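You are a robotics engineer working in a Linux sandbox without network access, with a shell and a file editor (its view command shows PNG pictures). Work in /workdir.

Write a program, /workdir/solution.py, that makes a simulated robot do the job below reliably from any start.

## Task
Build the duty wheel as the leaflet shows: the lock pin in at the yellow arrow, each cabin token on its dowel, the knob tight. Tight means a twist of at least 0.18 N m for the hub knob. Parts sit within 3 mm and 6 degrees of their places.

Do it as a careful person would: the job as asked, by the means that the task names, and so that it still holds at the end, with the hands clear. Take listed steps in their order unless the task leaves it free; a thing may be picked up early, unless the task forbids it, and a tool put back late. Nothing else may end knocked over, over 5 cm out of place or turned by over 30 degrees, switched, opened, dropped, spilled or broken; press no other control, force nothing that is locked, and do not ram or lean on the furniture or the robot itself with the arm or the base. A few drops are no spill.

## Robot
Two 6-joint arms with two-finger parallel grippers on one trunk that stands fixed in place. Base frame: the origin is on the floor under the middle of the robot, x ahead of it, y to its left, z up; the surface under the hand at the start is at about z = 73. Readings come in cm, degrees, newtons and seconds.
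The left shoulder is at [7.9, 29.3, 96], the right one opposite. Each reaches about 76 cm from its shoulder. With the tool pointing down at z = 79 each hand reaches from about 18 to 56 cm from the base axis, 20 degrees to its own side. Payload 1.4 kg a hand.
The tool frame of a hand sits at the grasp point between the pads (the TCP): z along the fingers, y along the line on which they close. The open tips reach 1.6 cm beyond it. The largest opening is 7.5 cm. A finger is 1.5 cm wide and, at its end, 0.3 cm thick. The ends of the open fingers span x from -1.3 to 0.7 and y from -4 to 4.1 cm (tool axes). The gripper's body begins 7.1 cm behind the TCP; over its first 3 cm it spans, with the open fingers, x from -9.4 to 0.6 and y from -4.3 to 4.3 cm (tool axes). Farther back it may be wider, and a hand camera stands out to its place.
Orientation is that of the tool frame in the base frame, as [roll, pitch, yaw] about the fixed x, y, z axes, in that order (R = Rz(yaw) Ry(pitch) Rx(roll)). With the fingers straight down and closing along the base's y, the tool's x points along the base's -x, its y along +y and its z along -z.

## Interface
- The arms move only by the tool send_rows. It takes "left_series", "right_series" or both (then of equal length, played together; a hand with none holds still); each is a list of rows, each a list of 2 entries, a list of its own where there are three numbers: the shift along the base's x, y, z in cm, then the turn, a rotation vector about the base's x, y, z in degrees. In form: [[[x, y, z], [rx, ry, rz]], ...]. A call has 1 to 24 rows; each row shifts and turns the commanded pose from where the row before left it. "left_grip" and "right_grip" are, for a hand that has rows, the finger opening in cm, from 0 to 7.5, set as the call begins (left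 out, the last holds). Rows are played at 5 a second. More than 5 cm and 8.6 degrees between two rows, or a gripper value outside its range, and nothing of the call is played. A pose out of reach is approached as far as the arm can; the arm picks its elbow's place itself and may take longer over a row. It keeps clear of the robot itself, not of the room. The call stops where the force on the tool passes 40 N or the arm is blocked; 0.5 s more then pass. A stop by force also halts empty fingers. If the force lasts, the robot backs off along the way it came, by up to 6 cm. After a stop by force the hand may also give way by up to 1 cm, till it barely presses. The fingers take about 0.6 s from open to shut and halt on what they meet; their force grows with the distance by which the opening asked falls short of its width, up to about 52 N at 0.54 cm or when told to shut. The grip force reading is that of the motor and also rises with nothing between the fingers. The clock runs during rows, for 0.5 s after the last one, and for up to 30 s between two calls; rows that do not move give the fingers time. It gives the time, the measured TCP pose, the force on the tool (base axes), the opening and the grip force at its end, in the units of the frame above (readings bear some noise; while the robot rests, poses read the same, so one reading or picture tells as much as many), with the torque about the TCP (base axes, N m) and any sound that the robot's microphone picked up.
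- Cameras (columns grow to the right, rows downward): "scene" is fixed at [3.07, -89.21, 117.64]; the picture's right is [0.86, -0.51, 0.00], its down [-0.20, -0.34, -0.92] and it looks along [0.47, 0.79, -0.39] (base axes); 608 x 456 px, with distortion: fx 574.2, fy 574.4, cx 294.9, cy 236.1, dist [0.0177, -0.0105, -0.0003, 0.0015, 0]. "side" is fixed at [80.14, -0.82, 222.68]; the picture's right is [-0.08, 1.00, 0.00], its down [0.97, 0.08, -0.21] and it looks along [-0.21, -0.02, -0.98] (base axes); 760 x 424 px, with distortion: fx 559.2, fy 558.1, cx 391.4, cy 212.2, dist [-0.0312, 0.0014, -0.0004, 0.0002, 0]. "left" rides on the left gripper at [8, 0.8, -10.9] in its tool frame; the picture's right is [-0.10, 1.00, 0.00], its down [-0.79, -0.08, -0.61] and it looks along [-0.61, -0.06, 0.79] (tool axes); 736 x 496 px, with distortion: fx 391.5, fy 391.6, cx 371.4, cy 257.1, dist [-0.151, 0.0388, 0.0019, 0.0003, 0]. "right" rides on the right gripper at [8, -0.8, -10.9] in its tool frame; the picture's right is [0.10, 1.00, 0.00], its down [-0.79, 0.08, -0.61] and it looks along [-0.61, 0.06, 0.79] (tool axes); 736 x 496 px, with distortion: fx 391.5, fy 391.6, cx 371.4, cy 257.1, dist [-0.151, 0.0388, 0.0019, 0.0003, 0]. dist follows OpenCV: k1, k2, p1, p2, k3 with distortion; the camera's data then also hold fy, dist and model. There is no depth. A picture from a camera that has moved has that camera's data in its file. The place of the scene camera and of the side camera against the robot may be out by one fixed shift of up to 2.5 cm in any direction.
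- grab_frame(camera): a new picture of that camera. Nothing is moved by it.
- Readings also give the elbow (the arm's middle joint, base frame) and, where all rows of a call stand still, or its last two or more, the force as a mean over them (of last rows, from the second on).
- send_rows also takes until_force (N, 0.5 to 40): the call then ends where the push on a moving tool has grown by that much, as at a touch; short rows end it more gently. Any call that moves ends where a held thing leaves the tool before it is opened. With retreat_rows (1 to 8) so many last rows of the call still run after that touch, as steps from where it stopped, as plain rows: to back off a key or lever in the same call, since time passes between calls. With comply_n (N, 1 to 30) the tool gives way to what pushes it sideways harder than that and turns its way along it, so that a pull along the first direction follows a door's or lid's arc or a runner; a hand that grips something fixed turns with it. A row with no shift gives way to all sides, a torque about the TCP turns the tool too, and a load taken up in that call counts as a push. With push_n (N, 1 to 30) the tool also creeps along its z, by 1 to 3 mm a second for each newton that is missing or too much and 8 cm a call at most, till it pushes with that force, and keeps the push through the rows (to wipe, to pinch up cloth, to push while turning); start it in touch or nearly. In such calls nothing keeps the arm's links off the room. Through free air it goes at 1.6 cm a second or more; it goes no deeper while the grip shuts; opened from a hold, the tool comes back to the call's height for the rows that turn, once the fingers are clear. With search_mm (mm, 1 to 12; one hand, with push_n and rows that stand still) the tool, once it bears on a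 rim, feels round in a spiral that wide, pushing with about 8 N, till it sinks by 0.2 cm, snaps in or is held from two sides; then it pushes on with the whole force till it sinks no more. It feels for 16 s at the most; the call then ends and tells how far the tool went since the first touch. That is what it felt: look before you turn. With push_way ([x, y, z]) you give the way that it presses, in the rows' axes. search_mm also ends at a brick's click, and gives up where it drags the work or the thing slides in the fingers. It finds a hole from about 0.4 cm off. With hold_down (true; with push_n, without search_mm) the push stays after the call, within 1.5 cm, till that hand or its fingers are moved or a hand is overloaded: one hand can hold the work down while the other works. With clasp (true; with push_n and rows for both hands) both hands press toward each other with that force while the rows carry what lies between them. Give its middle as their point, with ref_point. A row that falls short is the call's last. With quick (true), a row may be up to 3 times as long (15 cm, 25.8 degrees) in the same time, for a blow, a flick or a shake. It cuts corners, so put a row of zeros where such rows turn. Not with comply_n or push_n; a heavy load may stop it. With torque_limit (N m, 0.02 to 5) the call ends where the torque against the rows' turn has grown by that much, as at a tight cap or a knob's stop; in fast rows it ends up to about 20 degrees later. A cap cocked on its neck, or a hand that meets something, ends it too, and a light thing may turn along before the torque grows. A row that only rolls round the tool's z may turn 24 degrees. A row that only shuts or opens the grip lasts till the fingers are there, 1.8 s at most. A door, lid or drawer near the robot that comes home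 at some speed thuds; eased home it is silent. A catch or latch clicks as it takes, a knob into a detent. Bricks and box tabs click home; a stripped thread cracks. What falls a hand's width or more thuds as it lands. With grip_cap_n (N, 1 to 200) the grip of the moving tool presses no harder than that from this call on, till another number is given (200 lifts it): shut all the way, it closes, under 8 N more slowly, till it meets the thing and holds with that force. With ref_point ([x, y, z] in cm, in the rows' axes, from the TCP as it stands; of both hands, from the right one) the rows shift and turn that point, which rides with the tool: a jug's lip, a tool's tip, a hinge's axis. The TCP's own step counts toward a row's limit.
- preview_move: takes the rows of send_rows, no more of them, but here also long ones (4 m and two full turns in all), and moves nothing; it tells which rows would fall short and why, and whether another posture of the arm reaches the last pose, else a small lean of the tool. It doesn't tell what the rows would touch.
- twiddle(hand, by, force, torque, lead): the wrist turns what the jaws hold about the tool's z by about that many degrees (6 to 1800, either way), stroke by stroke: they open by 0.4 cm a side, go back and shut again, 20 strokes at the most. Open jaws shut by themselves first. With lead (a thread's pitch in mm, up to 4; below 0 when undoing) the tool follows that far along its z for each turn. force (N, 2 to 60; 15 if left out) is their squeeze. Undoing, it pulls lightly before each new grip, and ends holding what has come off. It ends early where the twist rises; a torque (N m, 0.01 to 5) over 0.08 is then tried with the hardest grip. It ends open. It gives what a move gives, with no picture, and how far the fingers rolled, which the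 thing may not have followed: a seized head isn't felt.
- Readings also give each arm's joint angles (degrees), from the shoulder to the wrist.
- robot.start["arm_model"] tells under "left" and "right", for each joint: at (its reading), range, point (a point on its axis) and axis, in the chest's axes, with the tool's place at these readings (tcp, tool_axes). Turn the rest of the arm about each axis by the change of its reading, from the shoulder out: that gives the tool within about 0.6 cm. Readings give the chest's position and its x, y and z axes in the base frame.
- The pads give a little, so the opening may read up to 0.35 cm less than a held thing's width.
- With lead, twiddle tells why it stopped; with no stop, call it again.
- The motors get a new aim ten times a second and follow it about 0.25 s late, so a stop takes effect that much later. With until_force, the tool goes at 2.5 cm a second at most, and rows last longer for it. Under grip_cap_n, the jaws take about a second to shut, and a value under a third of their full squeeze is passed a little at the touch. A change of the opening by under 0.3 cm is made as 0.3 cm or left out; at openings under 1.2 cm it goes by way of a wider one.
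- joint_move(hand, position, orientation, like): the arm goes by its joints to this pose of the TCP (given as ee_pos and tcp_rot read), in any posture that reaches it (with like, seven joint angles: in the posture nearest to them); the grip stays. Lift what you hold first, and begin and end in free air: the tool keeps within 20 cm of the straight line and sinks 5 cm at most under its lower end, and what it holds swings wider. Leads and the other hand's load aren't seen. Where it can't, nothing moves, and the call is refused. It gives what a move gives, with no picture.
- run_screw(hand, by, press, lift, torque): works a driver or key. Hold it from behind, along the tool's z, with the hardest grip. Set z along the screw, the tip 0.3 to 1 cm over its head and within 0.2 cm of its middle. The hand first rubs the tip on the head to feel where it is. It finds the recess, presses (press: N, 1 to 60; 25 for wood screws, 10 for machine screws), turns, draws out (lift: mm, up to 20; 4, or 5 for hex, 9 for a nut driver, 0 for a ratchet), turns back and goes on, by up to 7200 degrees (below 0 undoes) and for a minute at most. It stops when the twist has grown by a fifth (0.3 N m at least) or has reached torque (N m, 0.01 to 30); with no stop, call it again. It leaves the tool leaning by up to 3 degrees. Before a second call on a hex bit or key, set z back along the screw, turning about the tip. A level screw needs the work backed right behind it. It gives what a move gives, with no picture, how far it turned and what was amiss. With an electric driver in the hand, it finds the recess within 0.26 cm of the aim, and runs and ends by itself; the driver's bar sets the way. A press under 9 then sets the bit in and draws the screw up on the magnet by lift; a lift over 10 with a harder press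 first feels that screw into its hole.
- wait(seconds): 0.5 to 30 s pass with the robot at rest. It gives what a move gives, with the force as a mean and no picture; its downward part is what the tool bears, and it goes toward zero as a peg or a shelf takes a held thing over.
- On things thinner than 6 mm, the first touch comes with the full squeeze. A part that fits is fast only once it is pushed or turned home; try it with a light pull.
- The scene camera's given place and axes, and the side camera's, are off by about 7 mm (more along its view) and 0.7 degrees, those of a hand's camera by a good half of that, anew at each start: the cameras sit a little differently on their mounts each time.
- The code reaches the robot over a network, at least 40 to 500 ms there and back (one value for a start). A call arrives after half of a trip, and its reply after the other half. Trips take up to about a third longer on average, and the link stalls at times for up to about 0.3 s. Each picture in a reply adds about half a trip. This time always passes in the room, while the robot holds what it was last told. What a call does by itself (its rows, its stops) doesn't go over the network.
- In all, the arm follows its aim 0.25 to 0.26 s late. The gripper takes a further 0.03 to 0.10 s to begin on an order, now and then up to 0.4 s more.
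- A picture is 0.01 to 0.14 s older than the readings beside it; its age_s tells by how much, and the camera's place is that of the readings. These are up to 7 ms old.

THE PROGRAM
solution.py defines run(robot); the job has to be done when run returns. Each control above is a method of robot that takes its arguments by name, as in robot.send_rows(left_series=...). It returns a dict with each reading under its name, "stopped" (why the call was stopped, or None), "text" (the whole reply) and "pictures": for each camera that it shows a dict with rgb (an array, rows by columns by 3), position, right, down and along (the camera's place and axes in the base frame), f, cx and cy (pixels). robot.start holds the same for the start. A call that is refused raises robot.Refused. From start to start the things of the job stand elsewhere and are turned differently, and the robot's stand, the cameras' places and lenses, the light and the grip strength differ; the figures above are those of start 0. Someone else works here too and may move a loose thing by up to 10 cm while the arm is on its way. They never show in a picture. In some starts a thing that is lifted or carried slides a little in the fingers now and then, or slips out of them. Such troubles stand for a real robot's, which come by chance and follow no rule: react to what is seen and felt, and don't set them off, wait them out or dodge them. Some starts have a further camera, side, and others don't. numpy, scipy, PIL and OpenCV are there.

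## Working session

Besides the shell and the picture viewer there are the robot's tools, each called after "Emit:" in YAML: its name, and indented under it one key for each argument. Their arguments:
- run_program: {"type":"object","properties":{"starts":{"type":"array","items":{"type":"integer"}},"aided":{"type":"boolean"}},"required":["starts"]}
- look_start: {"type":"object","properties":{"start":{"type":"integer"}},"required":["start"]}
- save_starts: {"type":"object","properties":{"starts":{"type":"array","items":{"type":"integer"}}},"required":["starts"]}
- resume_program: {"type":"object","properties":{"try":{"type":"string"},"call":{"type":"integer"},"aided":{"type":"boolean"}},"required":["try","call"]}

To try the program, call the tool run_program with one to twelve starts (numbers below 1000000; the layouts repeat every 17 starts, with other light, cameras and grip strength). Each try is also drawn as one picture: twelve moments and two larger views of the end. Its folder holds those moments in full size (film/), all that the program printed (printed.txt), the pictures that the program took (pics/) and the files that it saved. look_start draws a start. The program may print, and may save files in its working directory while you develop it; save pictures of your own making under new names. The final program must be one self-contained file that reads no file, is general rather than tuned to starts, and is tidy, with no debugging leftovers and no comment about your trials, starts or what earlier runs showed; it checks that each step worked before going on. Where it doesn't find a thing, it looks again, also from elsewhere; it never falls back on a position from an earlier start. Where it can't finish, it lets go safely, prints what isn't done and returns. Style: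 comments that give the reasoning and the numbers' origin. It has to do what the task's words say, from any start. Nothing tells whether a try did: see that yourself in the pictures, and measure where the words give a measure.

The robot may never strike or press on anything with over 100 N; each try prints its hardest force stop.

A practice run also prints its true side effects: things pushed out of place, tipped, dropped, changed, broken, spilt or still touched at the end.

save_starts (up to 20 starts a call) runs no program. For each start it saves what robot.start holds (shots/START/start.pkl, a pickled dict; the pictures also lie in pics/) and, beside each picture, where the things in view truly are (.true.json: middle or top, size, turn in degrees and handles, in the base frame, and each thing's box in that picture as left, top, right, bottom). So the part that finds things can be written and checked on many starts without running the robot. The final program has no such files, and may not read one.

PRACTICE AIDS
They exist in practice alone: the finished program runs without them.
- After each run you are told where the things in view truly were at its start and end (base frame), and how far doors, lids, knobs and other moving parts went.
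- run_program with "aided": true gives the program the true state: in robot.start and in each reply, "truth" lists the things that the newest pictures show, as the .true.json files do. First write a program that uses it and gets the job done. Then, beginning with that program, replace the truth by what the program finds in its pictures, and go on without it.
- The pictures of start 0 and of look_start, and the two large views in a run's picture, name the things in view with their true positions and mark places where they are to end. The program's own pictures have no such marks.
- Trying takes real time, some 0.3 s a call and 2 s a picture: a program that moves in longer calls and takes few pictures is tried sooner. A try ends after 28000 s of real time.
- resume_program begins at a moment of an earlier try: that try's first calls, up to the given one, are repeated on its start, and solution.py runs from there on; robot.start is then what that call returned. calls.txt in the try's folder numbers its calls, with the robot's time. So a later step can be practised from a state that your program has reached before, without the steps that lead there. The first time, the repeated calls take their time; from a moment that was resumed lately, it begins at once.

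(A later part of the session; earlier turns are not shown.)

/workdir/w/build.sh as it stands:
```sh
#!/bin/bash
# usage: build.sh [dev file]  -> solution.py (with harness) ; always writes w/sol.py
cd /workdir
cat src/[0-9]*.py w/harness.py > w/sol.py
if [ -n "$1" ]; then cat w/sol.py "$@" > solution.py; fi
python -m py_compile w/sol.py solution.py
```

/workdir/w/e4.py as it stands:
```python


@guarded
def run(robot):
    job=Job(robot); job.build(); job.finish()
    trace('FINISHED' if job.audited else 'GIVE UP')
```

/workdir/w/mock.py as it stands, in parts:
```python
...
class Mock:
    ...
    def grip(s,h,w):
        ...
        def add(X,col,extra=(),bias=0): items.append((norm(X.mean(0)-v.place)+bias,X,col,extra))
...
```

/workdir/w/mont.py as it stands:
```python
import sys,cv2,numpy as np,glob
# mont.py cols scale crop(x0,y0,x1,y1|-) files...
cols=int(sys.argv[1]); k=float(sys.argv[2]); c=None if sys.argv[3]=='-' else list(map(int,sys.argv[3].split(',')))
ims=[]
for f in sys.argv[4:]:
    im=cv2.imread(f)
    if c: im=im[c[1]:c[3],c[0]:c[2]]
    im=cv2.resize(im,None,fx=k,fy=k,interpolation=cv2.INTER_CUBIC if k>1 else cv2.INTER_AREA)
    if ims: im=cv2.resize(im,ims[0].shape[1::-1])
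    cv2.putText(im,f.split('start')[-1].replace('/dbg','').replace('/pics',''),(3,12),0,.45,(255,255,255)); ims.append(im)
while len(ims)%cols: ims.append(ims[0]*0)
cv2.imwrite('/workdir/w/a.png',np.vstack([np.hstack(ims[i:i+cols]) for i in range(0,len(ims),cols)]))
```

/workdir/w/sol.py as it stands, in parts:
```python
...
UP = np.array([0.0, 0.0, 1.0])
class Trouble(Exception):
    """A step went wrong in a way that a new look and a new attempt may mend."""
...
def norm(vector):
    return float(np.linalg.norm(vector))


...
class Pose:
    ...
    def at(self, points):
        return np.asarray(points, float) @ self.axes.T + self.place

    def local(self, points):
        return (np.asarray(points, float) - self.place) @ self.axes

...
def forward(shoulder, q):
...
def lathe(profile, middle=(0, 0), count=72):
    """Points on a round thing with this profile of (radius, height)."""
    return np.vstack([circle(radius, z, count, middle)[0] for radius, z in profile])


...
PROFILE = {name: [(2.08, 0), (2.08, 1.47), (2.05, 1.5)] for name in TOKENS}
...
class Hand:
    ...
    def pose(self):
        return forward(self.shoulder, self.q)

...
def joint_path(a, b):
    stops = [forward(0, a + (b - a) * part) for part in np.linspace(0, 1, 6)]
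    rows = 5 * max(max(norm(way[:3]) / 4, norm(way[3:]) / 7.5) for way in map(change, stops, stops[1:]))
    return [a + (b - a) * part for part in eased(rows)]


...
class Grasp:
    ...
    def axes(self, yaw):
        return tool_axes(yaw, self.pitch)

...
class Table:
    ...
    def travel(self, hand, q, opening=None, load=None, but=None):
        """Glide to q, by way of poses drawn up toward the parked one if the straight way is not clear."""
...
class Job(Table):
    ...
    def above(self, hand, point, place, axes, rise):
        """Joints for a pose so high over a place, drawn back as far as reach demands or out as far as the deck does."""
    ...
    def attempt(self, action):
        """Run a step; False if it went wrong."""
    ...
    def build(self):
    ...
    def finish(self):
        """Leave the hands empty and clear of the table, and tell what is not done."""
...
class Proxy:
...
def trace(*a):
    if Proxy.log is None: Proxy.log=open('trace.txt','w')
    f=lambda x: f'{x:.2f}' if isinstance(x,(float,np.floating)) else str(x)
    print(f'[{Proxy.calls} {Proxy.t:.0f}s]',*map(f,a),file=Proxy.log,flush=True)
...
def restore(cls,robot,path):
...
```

Emit:
resume_program:
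  try: "041_start102"
  call: 344

```text
start 102: the program ran to its end; ended at 859 s after 37 calls; force stops 0; side effects: none; picture: runs/047_start102/film.png
truly, at the start (base frame, cm): duty board middle [58.4, -7.9, 76.2], turned -89.0 degrees; spacer ring middle [76.3, 38.5, 73.4], turned 67.0 degrees; brass collar middle [60.7, 11.9, 73.4], turned -41.0 degrees; dowel disc middle [48.6, -40.0, 74.2], turned 155.0 degrees; lock pin middle [65.2, -39.7, 75.7], turned -122.0 degrees; blue cabin token middle [42.1, 24.1, 73.7], turned -107.0 degrees; yellow cabin token middle [51.4, 14.2, 73.7], turned 142.0 degrees; red cabin token middle [32.9, 30.6, 73.7], turned -29.0 degrees; green cabin token middle [32.8, 10.3, 73.7], turned 84.0 degrees; purple cabin token middle [47.4, 34.0, 73.7], turned 19.0 degrees; orange cabin token middle [42.3, 14.8, 73.7], turned -143.0 degrees; hub knob middle [58.6, 30.4, 74.1], turned -72.0 degrees; pin holder middle [67.5, -28.0, 74.6], turned -90.0 degrees
truly, at the end (base frame, cm): duty board middle [58.4, -7.9, 76.2], turned -89.0 degrees; brass collar middle [58.5, -7.9, 78.1], turned -66.0 degrees; dowel disc middle [58.4, -8.0, 76.5], turned -87.0 degrees; lock pin middle [67.0, -7.7, 76.2], turned -91.0 degrees; blue cabin token middle [64.3, -11.0, 76.8], turned -145.0 degrees; yellow cabin token middle [58.8, -14.6, 76.8], turned 116.0 degrees; red cabin token middle [52.9, -11.6, 76.9], turned -101.0 degrees; green cabin token middle [52.5, -5.0, 76.9], turned 57.0 degrees; purple cabin token middle [58.1, -1.4, 76.8], turned -7.0 degrees; orange cabin token middle [64.0, -4.4, 76.8], turned -179.0 degrees; hub knob middle [58.6, 30.4, 74.1], turned -72.0 degrees; pin holder middle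 [67.5, -28.0, 74.6], turned -90.0 degrees; leaflet middle [86.8, -11.3, 86.3], turned -92.0 degrees
```

```bash
cd /workdir; cat > w/e33.py <<'E'


class Slippy(Job):
    def carry(self, grasp, place, yaw, rise):
        name=grasp.name
        if name not in ('pin','disc') and name not in self.fell and rise<3 and self.rng.random()<0.45:
            self.fell.add(name); hand=grasp.hand
            q=self.above(hand, grasp.held.place, place, grasp.axes(yaw), rise)
            ok=[s for s in joint_path(hand.q,q) if 3<norm(self.board.local(forward(hand.shoulder,s).at(grasp.held.place))[:2])<15]
            if ok:
                load = grasp.held.at(lathe(PROFILE[name], count=24))
                self.travel(hand,ok[self.rng.integers(len(ok))],load=load)
                trace('DEVDROP',name,self.board.local(hand.pose.at(grasp.held.place)))
                hand.grip(grasp.width+1.5,3); hand.grip(0,4)
                raise Trouble('dev drop '+name)
        super().carry(grasp, place, yaw, rise)

_cp=checkpoint
def checkpoint(job,tag):
    rng=job.__dict__.pop('rng'); _cp(job,tag); job.rng=rng

@guarded
def run(robot):
    job=Slippy(robot); job.fell=set(); job.rng=np.random.default_rng(int(abs(robot.start['left_ee_pos'][0]*100+robot.start['right_ee_pos'][1]*7777)))
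    job.build(); job.finish()
    trace('FINISHED' if job.audited else 'GIVE UP')
E
bash w/build.sh w/e4.py; python w/mock.py 8 | tail -5;  bash w/build.sh w/e33.py
```

```text
The knob was tightened to a reading of 0.45 N m.
The duty wheel is built.
8 t=842 not placed: [] events {'knob tight': 10} real 73s
```

Emit:
run_program:
  starts: [117,118,120,121,123,124]

```text
start 117: the program ran to its end; ended at 982 s after 467 calls; force stops 0; side effects: none; picture: runs/048_start117/film.png
truly, at the start (base frame, cm): duty board middle [51.0, -11.4, 76.2], turned -94.0 degrees; spacer ring middle [24.2, 5.9, 73.4], turned -4.0 degrees; brass collar middle [41.9, 17.4, 73.4], turned 107.0 degrees; dowel disc middle [42.3, -42.7, 74.2], turned 62.0 degrees; lock pin middle [70.3, -15.9, 75.7], turned 172.0 degrees; blue cabin token middle [31.5, 9.4, 73.7], turned 72.0 degrees; yellow cabin token middle [62.7, 11.9, 73.7], turned 162.0 degrees; red cabin token middle [36.5, 24.6, 73.7], turned 30.0 degrees; green cabin token middle [46.1, 10.4, 73.7], turned -144.0 degrees; purple cabin token middle [53.0, 38.4, 73.7], turned -93.0 degrees; orange cabin token middle [54.7, 15.4, 73.7], turned -69.0 degrees; hub knob middle [56.7, 22.2, 74.1], turned 9.0 degrees; pin holder middle [62.5, -33.0, 74.6], turned -90.0 degrees
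truly, at the end (base frame, cm): duty board middle [51.0, -11.4, 76.2], turned -94.0 degrees; spacer ring middle [51.1, -11.5, 74.9], turned 21.0 degrees; brass collar middle [41.9, 17.4, 73.4], turned 107.0 degrees; dowel disc middle [51.1, -11.4, 76.5], turned -66.0 degrees; lock pin middle [58.6, -7.9, 77.1], turned -147.0 degrees; blue cabin token middle [57.6, -12.2, 76.8], turned 59.0 degrees; yellow cabin token middle [53.7, -17.5, 76.8], turned 123.0 degrees; red cabin token middle [47.2, -16.7, 76.8], turned 17.0 degrees; green cabin token middle [43.6, -8.0, 76.9], turned -157.0 degrees; purple cabin token middle [53.0, 38.4, 73.7], turned -93.0 degrees; orange cabin token middle [54.7, 15.4, 73.7], turned -69.0 degrees; hub knob middle [56.7, 22.2, 74.1], turned 9.0 degrees; pin holder middle [62.5, -33.0, 74.6], turned -90.0 degrees
Trouble: dev drop green.
Trouble: the board is not where it was.
Trouble: the board is not where it was.
Trouble: the board is not where it was.
Trouble: the board is not where it was.
Trouble: the board is not where it was.
Trouble: the board is not where it was.
Trouble: the board is not where it was.
Trouble: the board is not where it was.
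Not done: the green is not on, the purple is not on, the orange is not on, the collar is not on, the knob is not on, the knob is not tight.

start 118: the program ran to its end; ended at 1135 s after 501 calls; force stops 0; side effects: none; picture: runs/048_start118/film.png
truly, at the start (base frame, cm): duty board middle [37.5, -15.7, 76.2], turned 98.0 degrees; spacer ring middle [64.1, 0.3, 73.4], turned -133.0 degrees; brass collar middle [32.6, 15.8, 73.4], turned 122.0 degrees; dowel disc middle [44.8, -51.1, 74.2], turned -166.0 degrees; lock pin middle [64.9, -20.9, 75.7], turned 96.0 degrees; blue cabin token middle [51.9, 25.5, 73.7], turned -132.0 degrees; yellow cabin token middle [53.7, 7.6, 73.7], turned -72.0 degrees; red cabin token middle [26.4, 24.6, 73.7], turned 49.0 degrees; green cabin token middle [32.9, 9.6, 73.7], turned -99.0 degrees; purple cabin token middle [55.5, 36.6, 73.7], turned -108.0 degrees; orange cabin token middle [40.8, 11.2, 73.7], turned -161.0 degrees; hub knob middle [68.9, 29.7, 74.1], turned -101.0 degrees; pin holder middle [62.5, -33.0, 74.6], turned -90.0 degrees
truly, at the end (base frame, cm): duty board middle [37.4, -15.6, 76.2], turned 98.0 degrees; spacer ring middle [37.4, -15.5, 74.8], turned -135.0 degrees; brass collar middle [37.4, -15.5, 78.1], turned 49.0 degrees; dowel disc middle [37.4, -15.5, 76.5], turned 98.0 degrees; lock pin middle [28.9, -16.7, 76.2], turned 145.0 degrees; blue cabin token middle [31.3, -13.1, 76.8], turned 155.0 degrees; yellow cabin token middle [36.4, -9.0, 76.8], turned -98.0 degrees; red cabin token middle [42.6, -11.4, 76.8], turned 5.0 degrees; green cabin token middle [43.5, -17.9, 76.8], turned -139.0 degrees; purple cabin token middle [38.4, -22.0, 76.8],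 turned -175.0 degrees; orange cabin token middle [32.2, -19.6, 76.8], turned 154.0 degrees; hub knob middle [37.4, -15.6, 79.6], turned 177.0 degrees; pin holder middle [62.5, -33.0, 74.6], turned -90.0 degrees
Trouble: dev drop spacer.
Trouble: dev drop blue.
Trouble: dev drop collar.
The knob was tightened to a reading of 0.44 N m.
The duty wheel is built.

start 120: the program ran to its end; ended at 1902 s after 818 calls; force stops 0; side effects: none; picture: runs/048_start120/film.png
truly, at the start (base frame, cm): duty board middle [52.7, 2.6, 76.2], turned -91.0 degrees; spacer ring middle [73.7, 32.6, 73.4], turned 6.0 degrees; brass collar middle [32.5, 27.2, 73.4], turned 87.0 degrees; dowel disc middle [37.3, -33.7, 74.2], turned 74.0 degrees; lock pin middle [55.0, -27.4, 75.7], turned 79.0 degrees; blue cabin token middle [21.6, 30.7, 73.7], turned 139.0 degrees; yellow cabin token middle [47.1, 24.9, 73.7], turned -80.0 degrees; red cabin token middle [42.8, 41.1, 73.7], turned 168.0 degrees; green cabin token middle [31.4, 12.2, 73.7], turned -136.0 degrees; purple cabin token middle [65.3, 41.0, 73.7], turned 123.0 degrees; orange cabin token middle [54.9, 23.6, 73.7], turned -94.0 degrees; hub knob middle [57.0, 48.8, 74.1], turned -147.0 degrees; pin holder middle [62.5, -18.0, 74.6], turned -90.0 degrees
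truly, at the end (base frame, cm): duty board middle [52.6, 2.8, 76.2], turned -91.0 degrees; spacer ring middle [52.6, 2.8, 74.8], turned -39.0 degrees; brass collar middle [52.7, 2.8, 78.1], turned 58.0 degrees; dowel disc middle [52.6, 2.8, 76.5], turned -91.0 degrees; lock pin middle [61.3, 2.6, 76.2], turned 116.0 degrees; blue cabin token middle [58.2, -0.6, 76.8], turned 105.0 degrees; yellow cabin token middle [52.5, -3.8, 76.8], turned -109.0 degrees; red cabin token middle [46.9, -0.4, 76.8], turned 116.0 degrees; green cabin token middle [47.0, 6.2, 76.8], turned -131.0 degrees; purple cabin token middle [52.8, 9.4, 76.8], turned 91.0 degrees; orange cabin token middle [58.4, 6.0, 76.8], turned -103.0 degrees; hub knob middle [52.6, 2.8, 79.6], turned 140.0 degrees; pin holder middle [62.5, -18.0, 74.6], turned -90.0 degrees
Trouble: the blue has been moved.
Trouble: dev drop purple.
Trouble: the purple does not go home.
Trouble: the purple does not go home.
Trouble: the purple does not go home.
Trouble: dev drop orange.
The knob was tightened to a reading of 0.40 N m.
The duty wheel is built.

start 121: the program ran to its end; ended at 596 s after 281 calls; force stops 0; side effects: duty otter is still touched; picture: runs/048_start121/film.png
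truly, at the start (base frame, cm): duty board middle [52.5, -6.0, 76.2], turned -90.0 degrees; spacer ring middle [57.6, 21.3, 73.4], turned 173.0 degrees; brass collar middle [64.7, 15.9, 73.4], turned 176.0 degrees; dowel disc middle [42.9, -39.9, 74.2], turned -119.0 degrees; lock pin middle [62.4, -23.4, 75.7], turned -3.0 degrees; blue cabin token middle [27.0, 21.1, 73.7], turned 122.0 degrees; yellow cabin token middle [48.7, 17.1, 73.7], turned -90.0 degrees; red cabin token middle [24.7, 31.1, 73.7], turned -136.0 degrees; green cabin token middle [30.1, 11.8, 73.7], turned -118.0 degrees; purple cabin token middle [51.7, 37.3, 73.7], turned -148.0 degrees; orange cabin token middle [39.4, 30.6, 73.7], turned 54.0 degrees; hub knob middle [61.9, 37.4, 74.1], turned -34.0 degrees; pin holder middle [62.5, -28.0, 74.6], turned -90.0 degrees
truly, at the end (base frame, cm): duty board middle [52.5, -6.0, 76.2], turned -90.0 degrees; spacer ring middle [52.5, -5.9, 74.9], turned 145.0 degrees; brass collar middle [64.7, 15.9, 73.4], turned 176.0 degrees; dowel disc middle [52.5, -6.0, 76.5], turned -89.0 degrees; lock pin middle [61.1, -5.9, 76.2], turned 9.0 degrees; blue cabin token middle [58.3, -9.1, 76.8], turned 75.0 degrees; yellow cabin token middle [52.6, -12.5, 76.8], turned -119.0 degrees; red cabin token middle [33.3, -36.7, 100.9], turned 115.0 degrees; green cabin token middle [30.1, 11.8, 73.7], turned -118.0 degrees; purple cabin token middle [51.7, 37.3, 73.7], turned -148.0 degrees; orange cabin token middle [39.4, 30.6, 73.7], turned 54.0 degrees; hub knob middle [61.9, 37.4, 74.1], turned -34.0 degrees; pin holder middle [62.5, -28.0, 74.6], turned -90.0 degrees
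Trouble: the right arm was stopped: out of reach.
Trouble: the right arm was stopped: out of reach.
Trouble: the right arm was stopped: out of reach.
Trouble: it found no way there; nothing moved.
Not done: the red is not on, the green is not on, the purple is not on, the orange is not on, the collar is not on, the knob is not on, the knob is not tight.

start 123: the program ran to its end; ended at 1810 s after 801 calls; force stops 0; side effects: none; picture: runs/048_start123/film.png
truly, at the start (base frame, cm): duty board middle [52.5, -11.0, 76.2], turned -90.0 degrees; spacer ring middle [62.3, 9.9, 73.4], turned 177.0 degrees; brass collar middle [41.1, 20.0, 73.4], turned -9.0 degrees; dowel disc middle [35.2, -45.3, 74.2], turned 116.0 degrees; lock pin middle [68.7, -30.3, 75.7], turned -55.0 degrees; blue cabin token middle [24.9, 11.3, 73.7], turned 95.0 degrees; yellow cabin token middle [48.6, 9.6, 73.7], turned 76.0 degrees; red cabin token middle [41.5, 33.3, 73.7], turned -17.0 degrees; green cabin token middle [32.9, 4.5, 73.7], turned 46.0 degrees; purple cabin token middle [62.1, 27.6, 73.7], turned 92.0 degrees; orange cabin token middle [55.5, 9.4, 73.7], turned -101.0 degrees; hub knob middle [57.0, 20.6, 74.1], turned 128.0 degrees; pin holder middle [62.5, -33.0, 74.6], turned -90.0 degrees
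truly, at the end (base frame, cm): duty board middle [50.2, -9.0, 76.2], turned -89.0 degrees; spacer ring middle [50.2, -8.9, 74.8], turned 164.0 degrees; brass collar middle [50.2, -8.9, 78.1], turned -41.0 degrees; dowel disc middle [50.2, -8.9, 76.5], turned -89.0 degrees; lock pin middle [58.7, -8.7, 76.2], turned -34.0 degrees; blue cabin token middle [56.0, -12.1, 76.8], turned 42.0 degrees; yellow cabin token middle [50.4, -15.5, 76.8], turned 49.0 degrees; red cabin token middle [44.6, -12.3, 76.8], turned -109.0 degrees; green cabin token middle [44.4, -5.7, 76.8], turned 23.0 degrees; purple cabin token middle [50.0, -2.3, 76.8], turned 61.0 degrees; orange cabin token middle [55.8, -5.4, 76.8], turned -148.0 degrees; hub knob middle [50.2, -9.0, 79.6], turned 66.0 degrees; pin holder middle [62.5, -33.0, 74.6], turned -90.0 degrees
Trouble: dev drop red.
Trouble: the red did not go in.
Trouble: the red is not where it was.
Trouble: dev drop purple.
Trouble: dev drop orange.
Trouble: dev drop knob.
Trouble: the knob did not stay in its place.
Trouble: the knob is not where it was.
Trouble: the knob is not where it was.
Trouble: the knob is not where it was.
Trouble: the knob is not where it was.
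Trouble: the knob has been moved.
Trouble: the board is not where it was.
The knob was tightened to a reading of 0.40 N m.
The duty wheel is built.

start 124: the program ran to its end; ended at 1493 s after 642 calls; force stops 0; side effects: none; picture: runs/048_start124/film.png
truly, at the start (base frame, cm): duty board middle [52.0, 7.5, 76.2], turned -90.0 degrees; spacer ring middle [72.3, 36.2, 73.4], turned -161.0 degrees; brass collar middle [55.7, 36.0, 73.4], turned -111.0 degrees; dowel disc middle [44.5, -27.0, 74.2], turned 68.0 degrees; lock pin middle [68.3, -14.2, 75.7], turned -19.0 degrees; blue cabin token middle [42.4, 42.9, 73.7], turned 50.0 degrees; yellow cabin token middle [50.9, 27.7, 73.7], turned -89.0 degrees; red cabin token middle [25.5, 44.8, 73.7], turned -17.0 degrees; green cabin token middle [32.1, 32.7, 73.7], turned 80.0 degrees; purple cabin token middle [55.8, 45.5, 73.7], turned 172.0 degrees; orange cabin token middle [39.4, 33.4, 73.7], turned -73.0 degrees; hub knob middle [63.1, 51.5, 74.1], turned -172.0 degrees; pin holder middle [62.5, -18.0, 74.6], turned -90.0 degrees
truly, at the end (base frame, cm): duty board middle [51.8, 7.5, 76.2], turned -90.0 degrees; spacer ring middle [51.8, 7.5, 74.8], turned 173.0 degrees; brass collar middle [51.7, 7.5, 78.1], turned -144.0 degrees; dowel disc middle [51.7, 7.5, 76.5], turned -91.0 degrees; lock pin middle [60.3, 7.5, 76.2], turned 9.0 degrees; blue cabin token middle [57.4, 4.1, 76.8], turned 19.0 degrees; yellow cabin token middle [51.7, 0.9, 76.8], turned -120.0 degrees; red cabin token middle [46.0, 4.2, 76.8], turned -123.0 degrees; green cabin token middle [46.0, 10.8, 76.8], turned 41.0 degrees; purple cabin token middle [51.8, 14.1, 76.8], turned 135.0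 degrees; orange cabin token middle [57.5, 10.7, 76.8], turned -98.0 degrees; hub knob middle [51.8, 7.5, 79.6], turned 136.0 degrees; pin holder middle [62.5, -18.0, 74.6], turned -90.0 degrees
Trouble: the green is not where it was.
Trouble: dev drop green.
Trouble: the green did not go in.
Trouble: dev drop orange.
The knob was tightened to a reading of 0.42 N m.
The duty wheel is built.
```

```bash
cd /workdir; tail -32 runs/048_start121/trace.txt | cut -c1-200; tail -22 runs/048_start121/calls.txt | tr '\n' ';'; echo; grep -n -A48 DEVDROP runs/048_start117/trace.txt | cut -c1-200
```

```text
[242 513s]   held [-0.14  0.   -0.01] up [-0.23  0.37] 1.00 93
[242 513s]   at [-0.08  0.6   0.99] lean 1.20 wheel [52.62 -5.78 74.22] 0.31 0.64 176 F [-1.3, 0.8, 0.7] J3 56
[244 518s]   held [-0.14  0.   -0.01] up [-0.23  0.37] 1.00 93
[244 518s]   at [0.35 0.07 2.12] lean 0.78 wheel [52.59 -5.75 74.2 ] 0.40 0.73 247 F [-1.2, 0.3, 0.9] J3 57
[246 522s]   held [-0.14  0.   -0.01] up [-0.23  0.37] 0.92 86
[246 522s]   at [0.16 0.33 1.56] lean 0.17 wheel [52.6  -5.75 74.21] 0.39 0.65 201 F [0.0, 0.0, 1.1] J3 57
[248 527s]   held [-0.14  0.   -0.01] up [-0.23  0.37] 1.00 93
[248 527s]   at [-0.02  0.17  0.8 ] lean 2.37 wheel [52.61 -5.77 74.22] 2.00 0.75 205 F [-0.6, -0.3, 2.5] J3 58
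[248 527s] MISSED
[250 532s]   held [-0.14  0.   -0.01] up [-0.23  0.37] 0.98 91
[250 532s]   at [-0.19  0.29  1.73] lean 0.15 wheel [52.61 -5.77 74.2 ] 0.34 0.67 207 F [-0.2, -0.5, 1.3] J3 58
[252 537s]   held [-0.14  0.   -0.01] up [-0.23  0.37] 1.00 93
[252 537s]   at [0.01 0.17 0.82] lean 1.93 wheel [52.6  -5.78 74.19] 1.78 0.69 191 F [-2.5, 0.7, 3.1] J3 58
[252 537s] MISSED
[254 542s]   held [-0.14  0.   -0.01] up [-0.23  0.37] 1.00 93
[254 542s]   at [-0.35  0.18  1.39] lean 0.17 wheel [52.63 -5.78 74.22] 0.34 0.64 192 F [-0.4, 0.7, 1.0] J3 58
[256 546s]   held [-0.14  0.   -0.01] up [-0.23  0.37] 1.00 93
[256 546s]   at [-0.14  0.13  0.07] lean 0.32 wheel [52.6  -5.8  74.17] 0.43 0.61 164 F [-0.5, -0.4, 1.3] J3 58
[260 552s] done yellow [ 0.03  0.02 -0.03] 1.67 0.99 0.99
[260 552s] CHECKPOINT put_red1
[260 552s] ===== red 2.23 right 40 89.08 27.89 None
[264 565s] far [24.35 31.56 73.71] 0.99
[266 569s] near [24.05 31.66 73.79] 0.95 miss [0.19 0.38 0.07] J3 44
[268 573s] near [24.05 31.6  73.84] 0.82 miss [-0.32 -0.07 -0.02] J3 43
[270 577s] near [24.05 31.65 73.82] 0.89 miss [ 0.3  -0.03  0.11] J3 46
[272 580s] near [24.03 31.58 73.87] 0.85 miss [-0.22  0.05 -0.08] J3 43
[273 582s] grip 4.06 43.30
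[275 586s] TROUBLE the right arm was stopped: out of reach
[276 586s] TROUBLE the right arm was stopped: out of reach
[278 588s] TROUBLE the right arm was stopped: out of reach
[278 588s] TROUBLE it found no way there; nothing moved
[280 596s] GIVE UP
259 552.4 s send_rows;260 552.5 s grab_frame;261 558.0 s send_rows;262 563.6 s send_rows;263 565.3 s send_rows;264 565.5 s grab_frame;265 568.9 s send_rows;266 569.1 s grab_frame;267 572.7 s send_rows;268 573.0 s grab_frame;269 576.6 s send_rows;270 576.7 s grab_frame;271 580.3 s send_rows;272 580.4 s grab_frame;273 582.0 s send_rows;274 584.2 s send_rows;275 585.6 s send_rows;276 586.5 s send_rows;277 587.3 s joint_move;278 588.4 s send_rows;279 594.0 s send_rows;280 595.6 s send_rows;
137:[245 519s] DEVDROP green [-3.39 -5.73  5.28]
138-[247 522s] TROUBLE dev drop green
139-[249 526s] CHECKPOINT put_green2
140-[251 528s] done green [ 0.68  0.09 -0.22] 1.48 0.71 0.74
141-[253 531s] done green [ 0.55 -0.19 -0.64] 1.06 0.17 0.93
142-[256 541s] done green [-0.1  -0.   -0.55] 1.15 0.08 0.11
143-[258 545s] done green [0.14 0.06 0.48] 2.18 0.11 0.13
144-[261 554s] ===== green 0.58 right 0 29.71 29.84 None
145-[263 558s] far [45.52 -8.48 76.96] 0.98
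146-[265 562s] near [45.35 -8.03 76.82] 1.00 miss [ 0.08  0.43 -0.09] J3 63
147-[267 566s] near [45.31 -7.99 76.78] 1.00 miss [-0.12  0.09 -0.07] J3 62
148-[268 568s] grip 4.18 49.60
149-[271 572s]   held [0.12 0.19 0.05] up [-14.95 -14.85] 1.00 110
150-[271 572s]   at [-0.06 -0.49  3.45] lean 20.10 wheel [ 51.14 -10.81  74.29] 1.13 0.99 556 F [-0.4, 0.0, 1.3] J3 57
151-[274 579s]   held [0.12 0.19 0.05] up [-14.95 -14.85] 0.59 65
152-[274 579s]   at [1.3  0.84 0.79] lean 11.69 wheel [ 51.55 -10.71  74.55] 2.65 0.96 531 F [-1.3, -1.5, 2.9] J3 23
153-[276 584s]   held [0.12 0.19 0.05] up [-14.94 -14.85] 0.59 65
154-[276 584s]   at [2.22 1.84 1.31] lean 15.17 wheel [ 51.46 -10.68  74.47] 0.92 0.95 483 F [-1.0, -2.1, 0.3] J3 22
155-[278 589s]   held [0.12 0.19 0.05] up [-14.94 -14.85] 0.55 61
156-[278 589s]   at [0.66 0.52 0.79] lean 9.96 wheel [ 51.31 -10.78  74.35] 0.72 0.98 551 F [-0.7, -0.8, 1.2] J3 26
157-[280 593s]   held [0.12 0.19 0.05] up [-14.94 -14.85] 0.37 41
158-[280 593s]   at [1.49 0.88 0.69] lean 11.41 wheel [ 51.57 -10.72  74.52] 2.66 0.94 521 F [-2.9, -2.1, 0.2] J3 23
159-[282 598s]   held [0.12 0.19 0.05] up [-14.94 -14.85] 0.40 44
160-[282 598s]   at [1.4  1.19 1.09] lean 12.52 wheel [ 51.41 -10.69  74.34] 0.83 0.95 510 F [-0.2, -0.4, 1.8] J3 24
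161-[282 598s] MISSED
162-[284 603s]   held [0.12 0.19 0.05] up [-14.94 -14.85] 0.41 45
163-[284 603s]   at [1.51 1.33 1.13] lean 13.01 wheel [ 51.35 -10.72  74.37] 0.88 0.95 503 F [-1.1, -1.7, -0.5] J3 24
164-[286 607s]   held [0.12 0.19 0.05] up [-14.94 -14.85] 0.40 44
165-[286 607s]   at [1.09 0.66 0.84] lean 10.90 wheel [ 51.35 -10.75  74.35] 1.03 0.95 541 F [-4.0, -2.9, 0.3] J3 25
166-[288 612s]   held [0.12 0.19 0.05] up [-14.94 -14.85] 0.40 44
167-[288 612s]   at [0.81 0.49 1.28] lean 10.25 wheel [ 51.32 -10.77  74.36] 1.03 0.94 531 F [-3.4, -2.7, -1.2] J3 26
168-[290 616s]   held [0.12 0.19 0.05] up [-14.94 -14.85] 0.39 43
169-[290 616s]   at [0.29 0.14 0.63] lean 8.52 wheel [ 51.32 -10.78  74.38] 1.11 0.95 516 F [-3.8, -2.8, -0.1] J3 27
170-[292 620s]   held [0.12 0.19 0.05] up [-14.94 -14.85] 0.28 31
171-[292 620s]   at [1.65 1.33 0.49] lean 10.91 wheel [ 51.62 -10.66  74.47] 3.84 0.96 548 F [4.0, 2.7, 8.6] J3 22
172-[294 623s]   held [0.12 0.19 0.05] up [-14.94 -14.85] 0.27 30
173-[294 623s]   at [1.3  1.1  0.53] lean 8.77 wheel [ 51.56 -10.82  74.4 ] 3.98 0.96 557 F [-1.4, -1.6, 3.9] J3 25
174-[294 623s] ROCK
175-[296 628s]   held [0.12 0.19 0.05] up [-14.94 -14.85] 0.28 31
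176-[296 628s] TROUBLE the board is not where it was
177-[299 636s]   held [0.12 0.19 0.05] up [-14.94 -14.85] 0.40 44
178-[308 657s] CHECKPOINT put_green3
179-[308 657s] ===== green 0.79 right 8 29.87 30.02 None
180-[310 661s] far [44.91 -8.31 76.49] 1.00
181-[312 665s] near [44.95 -8.22 76.38] 1.00 miss [ 0.06 -0.04 -0.07] J3 81
182-[314 669s] near [44.97 -8.2  76.37] 1.00 miss [ 0.07 -0.03 -0.04] J3 81
183-[315 671s] grip 4.05 50.10
184-[318 675s]   held [-0.01 -0.05  0.22] up [ 3.45 10.42] 1.00 97
185-[318 675s] TROUBLE the board is not where it was
```

```bash
cd /workdir; grep -A400 "DEVDROP purple" runs/048_start120/trace.txt | awk '/put_orange1/{exit} {print}' | grep -v "  at \|MISSED\|ROCK" | uniq -f3 | cut -c1-150 | awk '/held/{if(h++>1)next} !/held/{h=0} {print}' | head -70; echo; grep -A400 "DEVDROP green" runs/048_start124/trace.txt | awk '/put_purple1/{exit} {print}' | grep -v "  at \|MISSED\|ROCK" | cut -c1-150 | awk '/held/{if(h++>1)next} !/held/{h=0} {print}'
```

```text
[287 681s] DEVDROP purple [-7.19  0.45  5.16]
[289 684s] TROUBLE dev drop purple
[291 688s] CHECKPOINT put_purple2
[293 691s] done purple [-0.07 -0.12 -0.59] 1.11 0.06 0.10
[295 695s] done purple [-0.01 -0.04 -0.24] 1.46 0.05 0.09
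[298 704s] done purple [ 0.03  0.03 -0.04] 1.66 0.07 0.12
[300 708s] done purple [ 0.01  0.   -0.09] 1.61 0.02 0.05
[303 717s] ===== purple 1.13 left 15 -22.63 -24.16 None
[305 721s] far [54.18 10.47 76.39] 1.00
[307 725s] near [54.29 10.42 76.34] 0.99 miss [ 0.23  0.03 -0.  ] J3 59
[309 729s] near [54.31 10.41 76.32] 0.99 miss [ 0.01  0.06 -0.03] J3 58
[310 732s] grip 4.24 40.90
[313 736s]   held [-0.03 -0.15 -0.03] up [13.72  5.81] 1.00 100
[317 745s]   held [-0.03 -0.15 -0.03] up [13.72  5.81] 0.99 99
[377 879s] TROUBLE the purple does not go home
[380 884s]   held [-0.03 -0.15 -0.03] up [13.72  5.81] 0.96 96
[386 898s] CHECKPOINT put_purple3
[386 898s] ===== purple 1.42 left 25 -22.58 -24.31 None
[388 901s] far [54.28 10.37 76.6 ] 0.99
[390 906s] near [54.3  10.4  76.35] 0.99 miss [-0.06  0.04 -0.25] J3 79
[392 910s] near [54.34 10.35 76.31] 0.99 miss [ 0.03 -0.03 -0.02] J3 80
[393 912s] grip 4.24 43.30
[396 916s]   held [-0.03 -0.15 -0.03] up [13.15  6.38] 0.89 87
[400 926s]   held [-0.03 -0.15 -0.03] up [13.15  6.38] 0.94 92
[460 1058s] TROUBLE the purple does not go home
[463 1063s]   held [-0.03 -0.15 -0.03] up [13.15  6.39] 0.92 90
[469 1076s] CHECKPOINT put_purple4
[469 1076s] ===== purple 1.99 left 15 -22.63 -24.32 None
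[471 1080s] far [54.4  10.27 76.43] 0.99
[473 1085s] near [54.49 10.32 76.35] 1.00 miss [-0.07  0.08 -0.21] J3 57
[475 1089s] near [54.54 10.27 76.32] 0.99 miss [-0.09 -0.08 -0.18] J3 57
[477 1094s] near [54.53 10.3  76.31] 0.99 miss [0.05 0.   0.06] J3 57
[478 1096s] grip 4.24 44.40
[481 1100s]   held [-0.08 -0.14 -0.11] up [13.38  5.91] 1.00 99
[483 1106s]   held [-0.08 -0.14 -0.11] up [13.38  5.91] 1.00 98
[543 1239s] TROUBLE the purple does not go home
[546 1244s]   held [-0.09 -0.14 -0.11] up [13.38  5.91] 0.97 95
[552 1257s] CHECKPOINT put_purple5
[552 1257s] ===== purple 2.08 right 40 39.64 39.91 None
[555 1268s] far [54.13 10.35 76.42] 0.98
[557 1272s] near [54.12 10.56 76.46] 0.98 miss [ 0.02  0.24 -0.09] J3 59
[559 1276s] near [54.2  10.63 76.53] 0.98 miss [0.05 0.05 0.04] J3 59
[560 1279s] grip 4.05 44.20
[563 1283s]   held [-0.05 -0.02 -0.1 ] up [-1.23 13.54] 1.00 84
[573 1310s]   held [-0.05 -0.02 -0.1 ] up [-1.23 13.54] 0.62 52
[585 1338s] done purple [0.02 0.   0.01] 1.71 0.99 0.99

[224 510s] DEVDROP green [-2.96 -6.12  5.52]
[226 513s] TROUBLE dev drop green
[228 518s] CHECKPOINT put_green3
[230 520s] done green [0.04 0.   0.05] 1.75 0.07 0.10
[232 524s] done green [ 0.03 -0.04 -0.14] 1.56 0.02 0.05
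[235 532s] done green [ 0.18 -0.03 -0.48] 1.22 0.70 0.79
[237 536s] done green [ 0.04 -0.14  0.02] 1.72 0.12 0.16
[240 544s] ===== green 0.96 left 8 -47.81 -26.09 None
[242 548s] far [45.51  9.54 76.51] 1.00
[244 552s] near [45.74  9.8  76.39] 1.00 miss [-0.22  0.35 -0.34] J3 82
[246 556s] near [45.75  9.79 76.41] 0.97 miss [ 0.05 -0.05  0.  ] J3 83
[247 559s] grip 4.25 43.30
[250 563s]   held [-0.08  0.24 -0.12] up [-20.65   4.77] 1.00 101
[252 568s]   held [-0.08  0.24 -0.12] up [-20.65   4.77] 1.00 101
[318 724s] TROUBLE the green did not go in
[321 731s]   held [-0.07  0.24 -0.12] up [-20.66   4.77] 1.00 101
[327 744s] CHECKPOINT put_green4
[327 744s] ===== green 1.25 left 15 -27.73 -26.17 None
[329 748s] far [45.6   9.66 76.8 ] 1.00
[331 752s] near [45.61 10.01 76.44] 0.99 miss [-0.06  0.4  -0.26] J3 93
[333 756s] near [45.65  9.96 76.44] 1.00 miss [ 0.02  0.01 -0.12] J3 94
[334 758s] grip 4.25 43.50
[337 763s]   held [-0.02  0.21  0.06] up [-17.01  -6.44] 1.00 107
[339 768s]   held [-0.02  0.21  0.06] up [-17.01  -6.44] 1.00 108
[345 779s] done green [-0.   -0.01 -0.01] 1.69 1.00 1.00
```

```bash
cd /workdir; grep -A400 "DEVDROP red" runs/048_start123/trace.txt | awk '/put_green1/{exit} {print}' | grep -v "  at \|MISSED\|ROCK" | cut -c1-150 | awk '/held/{if(h++>1)next} !/held/{h=0} {print}'; echo;  grep -A400 "DEVDROP knob" runs/048_start123/trace.txt | awk '/tighten_knob1/{exit} {print}' | cut -c1-170 | grep -v CHECK
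```

```text
[181 392s] DEVDROP red [-9.98 -0.16  6.01]
[183 395s] TROUBLE dev drop red
[185 398s] CHECKPOINT put_red2
[188 406s] done red [ 0.  0. -0.] 1.70 0.00 0.00
[190 410s] done red [0. 0. 0.] 1.70 0.00 0.00
[193 419s] done red [0. 0. 0.] 1.70 0.00 0.00
[195 423s] done red [0. 0. 0.] 1.70 0.00 0.00
[200 435s] ===== red 2.27 right 30 82.79 21.14 None
[202 439s] far [52.24 -0.54 75.9 ] 0.95
[204 443s] near [52.13  0.07 75.72] 0.52 miss [ 0.63  0.19 -0.18] J3 59
[206 447s] near [52.14  0.13 75.65] 0.48 miss [ 0.06  0.12 -0.27] J3 59
[208 452s] near [52.14  0.14 75.67] 0.51 miss [-0.    0.01  0.08] J3 57
[209 454s] grip 4.05 43.50
[212 461s]   held [ 0.09 -0.07 -0.63] up [ 1.62 14.95] 0.93 71
[214 465s]   held [ 0.09 -0.07 -0.63] up [ 1.62 14.95] 0.47 35
[282 622s] TROUBLE the red did not go in
[285 630s]   held [ 0.09 -0.07 -0.63] up [ 1.62 14.95] 0.84 71
[291 643s] CHECKPOINT put_red3
[291 643s] ===== red 2.51 left 40 -82.54 -46.93 None
[294 652s] far [52.55 -0.31 75.31] 0.98
[296 657s] TROUBLE the red is not where it was
[298 661s] CHECKPOINT put_red4
[301 669s] done red [-0.  0.  0.] 1.70 0.00 0.00
[303 672s] done red [ 0. -0.  0.] 1.70 0.00 0.00
[306 682s] done red [ 0. -0.  0.] 1.70 0.00 0.00
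[308 685s] done red [ 0. -0.  0.] 1.70 0.00 0.00
[311 695s] ===== red 2.02 right 30 73.28 21.19 None
[313 699s] far [52.61  0.07 75.62] 0.99
[315 703s] near [52.44  0.4  75.64] 0.65 miss [ 0.16  0.41 -0.23] J3 62
[317 707s] near [52.43  0.39 75.54] 0.92 miss [-0.21 -0.06 -0.14] J3 62
[318 709s] grip 4.10 43.20
[321 716s]   held [-0.06 -0.06  0.01] up [ 5.12 29.69] 1.00 82
[323 720s]   held [-0.06 -0.06  0.01] up [ 5.12 29.69] 1.00 74
[331 736s] done red [-0.01  0.01 -0.  ] 1.70 1.00 1.00

[473 1034s] DEVDROP knob [-6.26  2.96  7.14]
[475 1037s] TROUBLE dev drop knob
[480 1049s] done knob [0.04 0.06 0.1 ] 4.90 0.00 0.23
[482 1053s] done knob [-0.04 -0.02 -0.03] 4.77 0.00 0.29
[485 1062s] done knob [0.03 0.05 0.29] 5.09 0.00 0.14
[487 1065s] done knob [-0.    0.01  0.27] 5.07 0.00 0.11
[490 1075s] ===== knob 2.25 left 40 -18.71 -41.17 None
[493 1084s] far [55.94 -4.3  76.38] 0.65
[495 1088s] near [56.47 -4.19 76.45] 0.79 miss [ 0.3   0.4  -0.28] J3 63
[497 1093s] near [56.51 -4.23 76.45] 0.80 miss [ 0.09  0.02 -0.01] J3 62
[498 1095s] grip 3.40 42.80
[501 1099s]   held [ 0.08 -0.15 -0.15] up [ 7.87 -2.32] 0.61 54
[501 1099s]   at [-0.18  0.61  3.72] lean 10.31 wheel [ 52.23 -11.25  74.13] 0.12 0.91 547 F [-4.1, 4.4, -0.6] J3 54
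[503 1104s]   held [ 0.12 -0.14 -0.18] up [ 7.39 -3.34] 0.55 49
[503 1104s]   at [-0.39 -0.23  1.48] lean 0.65 wheel [ 52.62 -10.87  74.21] 0.28 0.90 571 F [0.5, 0.8, 1.0] J3 47
[505 1108s]   held [ 0.12 -0.13 -0.18] up [ 7.1  -3.22] 0.58 52
[505 1108s]   at [ 0.03 -0.1   1.77] lean 0.45 wheel [ 52.65 -10.88  74.21] 0.26 0.89 562 F [-4.6, 4.4, -0.9] J3 44
[507 1113s]   held [ 0.15 -0.15 -0.2 ] up [ 6.84 -3.25] 0.55 48
[507 1113s]   at [ 0.16 -0.18  0.71] lean 0.82 wheel [ 52.64 -10.89  74.22] 0.28 0.92 600 F [-3.4, 3.0, 0.6] J3 46
[511 1119s] done knob [-0.05  0.01 -0.59] 4.21 0.82 0.84
[514 1128s] done knob [ 0.02 -0.05 -0.5 ] 4.30 0.84 0.84
[516 1131s] done knob [ 0.04 -0.02 -0.54] 4.26 0.87 0.88
[519 1140s] done knob [-0.08  0.01 -0.61] 4.19 0.85 0.86
[521 1144s] done knob [-0.04 -0.02 -0.64] 4.16 0.97 0.97
[521 1144s] TROUBLE the knob did not stay in its place
[526 1158s] done knob [ 0.02 -0.04 -0.51] 4.29 0.81 0.81
[528 1162s] done knob [ 0.04 -0.01 -0.49] 4.31 0.82 0.84
[531 1170s] done knob [-0.08  0.01 -0.62] 4.18 0.89 0.90
[533 1174s] done knob [-0.04 -0.02 -0.65] 4.15 0.94 0.95
[553 1216s] ===== knob 7.38 right 15 -61.08 59.09 [32. 13. 73.]
[556 1231s] TROUBLE the knob is not where it was
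[560 1240s] done knob [ 0.02 -0.04 -0.5 ] 4.30 0.85 0.85
[562 1244s] done knob [ 0.04 -0.01 -0.5 ] 4.30 0.76 0.78
[565 1253s] done knob [-0.07  0.01 -0.62] 4.18 0.89 0.90
[567 1256s] done knob [-0.04 -0.01 -0.67] 4.13 0.93 0.94
[587 1297s] ===== knob 7.32 right 20 -61.02 59.09 [32. 13. 73.]
[590 1313s] TROUBLE the knob is not where it was
[594 1321s] done knob [ 0.02 -0.05 -0.5 ] 4.30 0.82 0.82
[596 1325s] done knob [ 0.04 -0.01 -0.5 ] 4.30 0.76 0.78
[599 1334s] done knob [-0.07  0.01 -0.62] 4.18 0.88 0.88
[601 1337s] done knob [-0.03 -0.02 -0.65] 4.15 0.93 0.94
[621 1378s] ===== knob 7.89 right 30 -61.02 63.17 [28. -1. 73.]
[624 1396s] far [ 54.41 -14.11  75.43] 0.67
[626 1400s] TROUBLE the knob is not where it was
[630 1409s] done knob [ 0.02 -0.08 -0.57] 4.23 0.82 0.82
[632 1412s] done knob [ 0.04 -0.06 -0.55] 4.25 0.78 0.80
[635 1422s] done knob [-0.03 -0.04 -0.64] 4.16 0.90 0.91
[637 1425s] done knob [-0.02 -0.02 -0.69] 4.11 0.91 0.92
[657 1466s] ===== knob 8.79 right 15 -61.04 15.49 [ 32. -23.  73.]
[660 1482s] TROUBLE the knob is not where it was
[664 1491s] done knob [ 0.02 -0.09 -0.55] 4.25 0.80 0.80
[666 1494s] done knob [ 0.04 -0.06 -0.53] 4.27 0.78 0.79
[669 1504s] done knob [-0.04 -0.03 -0.64] 4.16 0.85 0.86
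[671 1507s] done knob [-0.01 -0.02 -0.7 ] 4.10 0.93 0.94
[691 1548s] ===== knob 9.46 right 25 -60.99 58.17 [28. -1. 73.]
[694 1564s] far [ 53.3  -12.34  76.85] 0.66
[696 1568s] TROUBLE the knob has been moved
[698 1572s] ===== knob 2.62 left 40 -41.22 -41.13 None
[701 1581s] far [ 52.51 -11.26  78.27] 0.74
[703 1586s] near [ 52.73 -10.95  78.25] 0.91 miss [0.15 0.43 0.09] J3 57
[705 1590s] near [ 52.75 -11.03  78.34] 0.92 miss [-0.03  0.05  0.01] J3 56
[706 1592s] grip 3.30 43.20
[709 1597s]   held [-0.01  0.09 -0.31] up [ 0.5  -0.96] 0.45 37
[709 1597s] TROUBLE the board is not where it was
[716 1613s] done knob [ 0.11  0.04 -0.19] 4.61 0.99 0.99
```

```bash
cd /workdir; D=runs/048_start123/dbg; python w/mont.py 4 1.3 190,20,550,290 $D/0493.jpg $D/0497.jpg $D/0501.jpg $D/0507.jpg $D/0511.jpg $D/0521.jpg $D/0705.jpg $D/0716.jpg $D/0202.jpg $D/0208.jpg $D/0212.jpg $D/0321.jpg; cat > w/e30.py <<'E'


@guarded
def run(robot):
    job=restore(Job,robot,'/workdir/runs/048_start121/state_put_red1.pkl'); job.failures=[]
    real=Proxy.robot
    class Spy:
        start=real.start; Refused=real.Refused
        def __getattr__(s,n):
            f=getattr(real,n)
            def call(**k):
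                r=f(**k)
                if n=='send_rows' and 'out of reach' in r['text']: trace('TEXT',k,r['text'][:800])
                return r
            return call
    Proxy.robot=Spy()
    job.attempt(functools.partial(job.add,'red'))
E
bash w/build.sh w/e30.py
```

```text
(no output)
```

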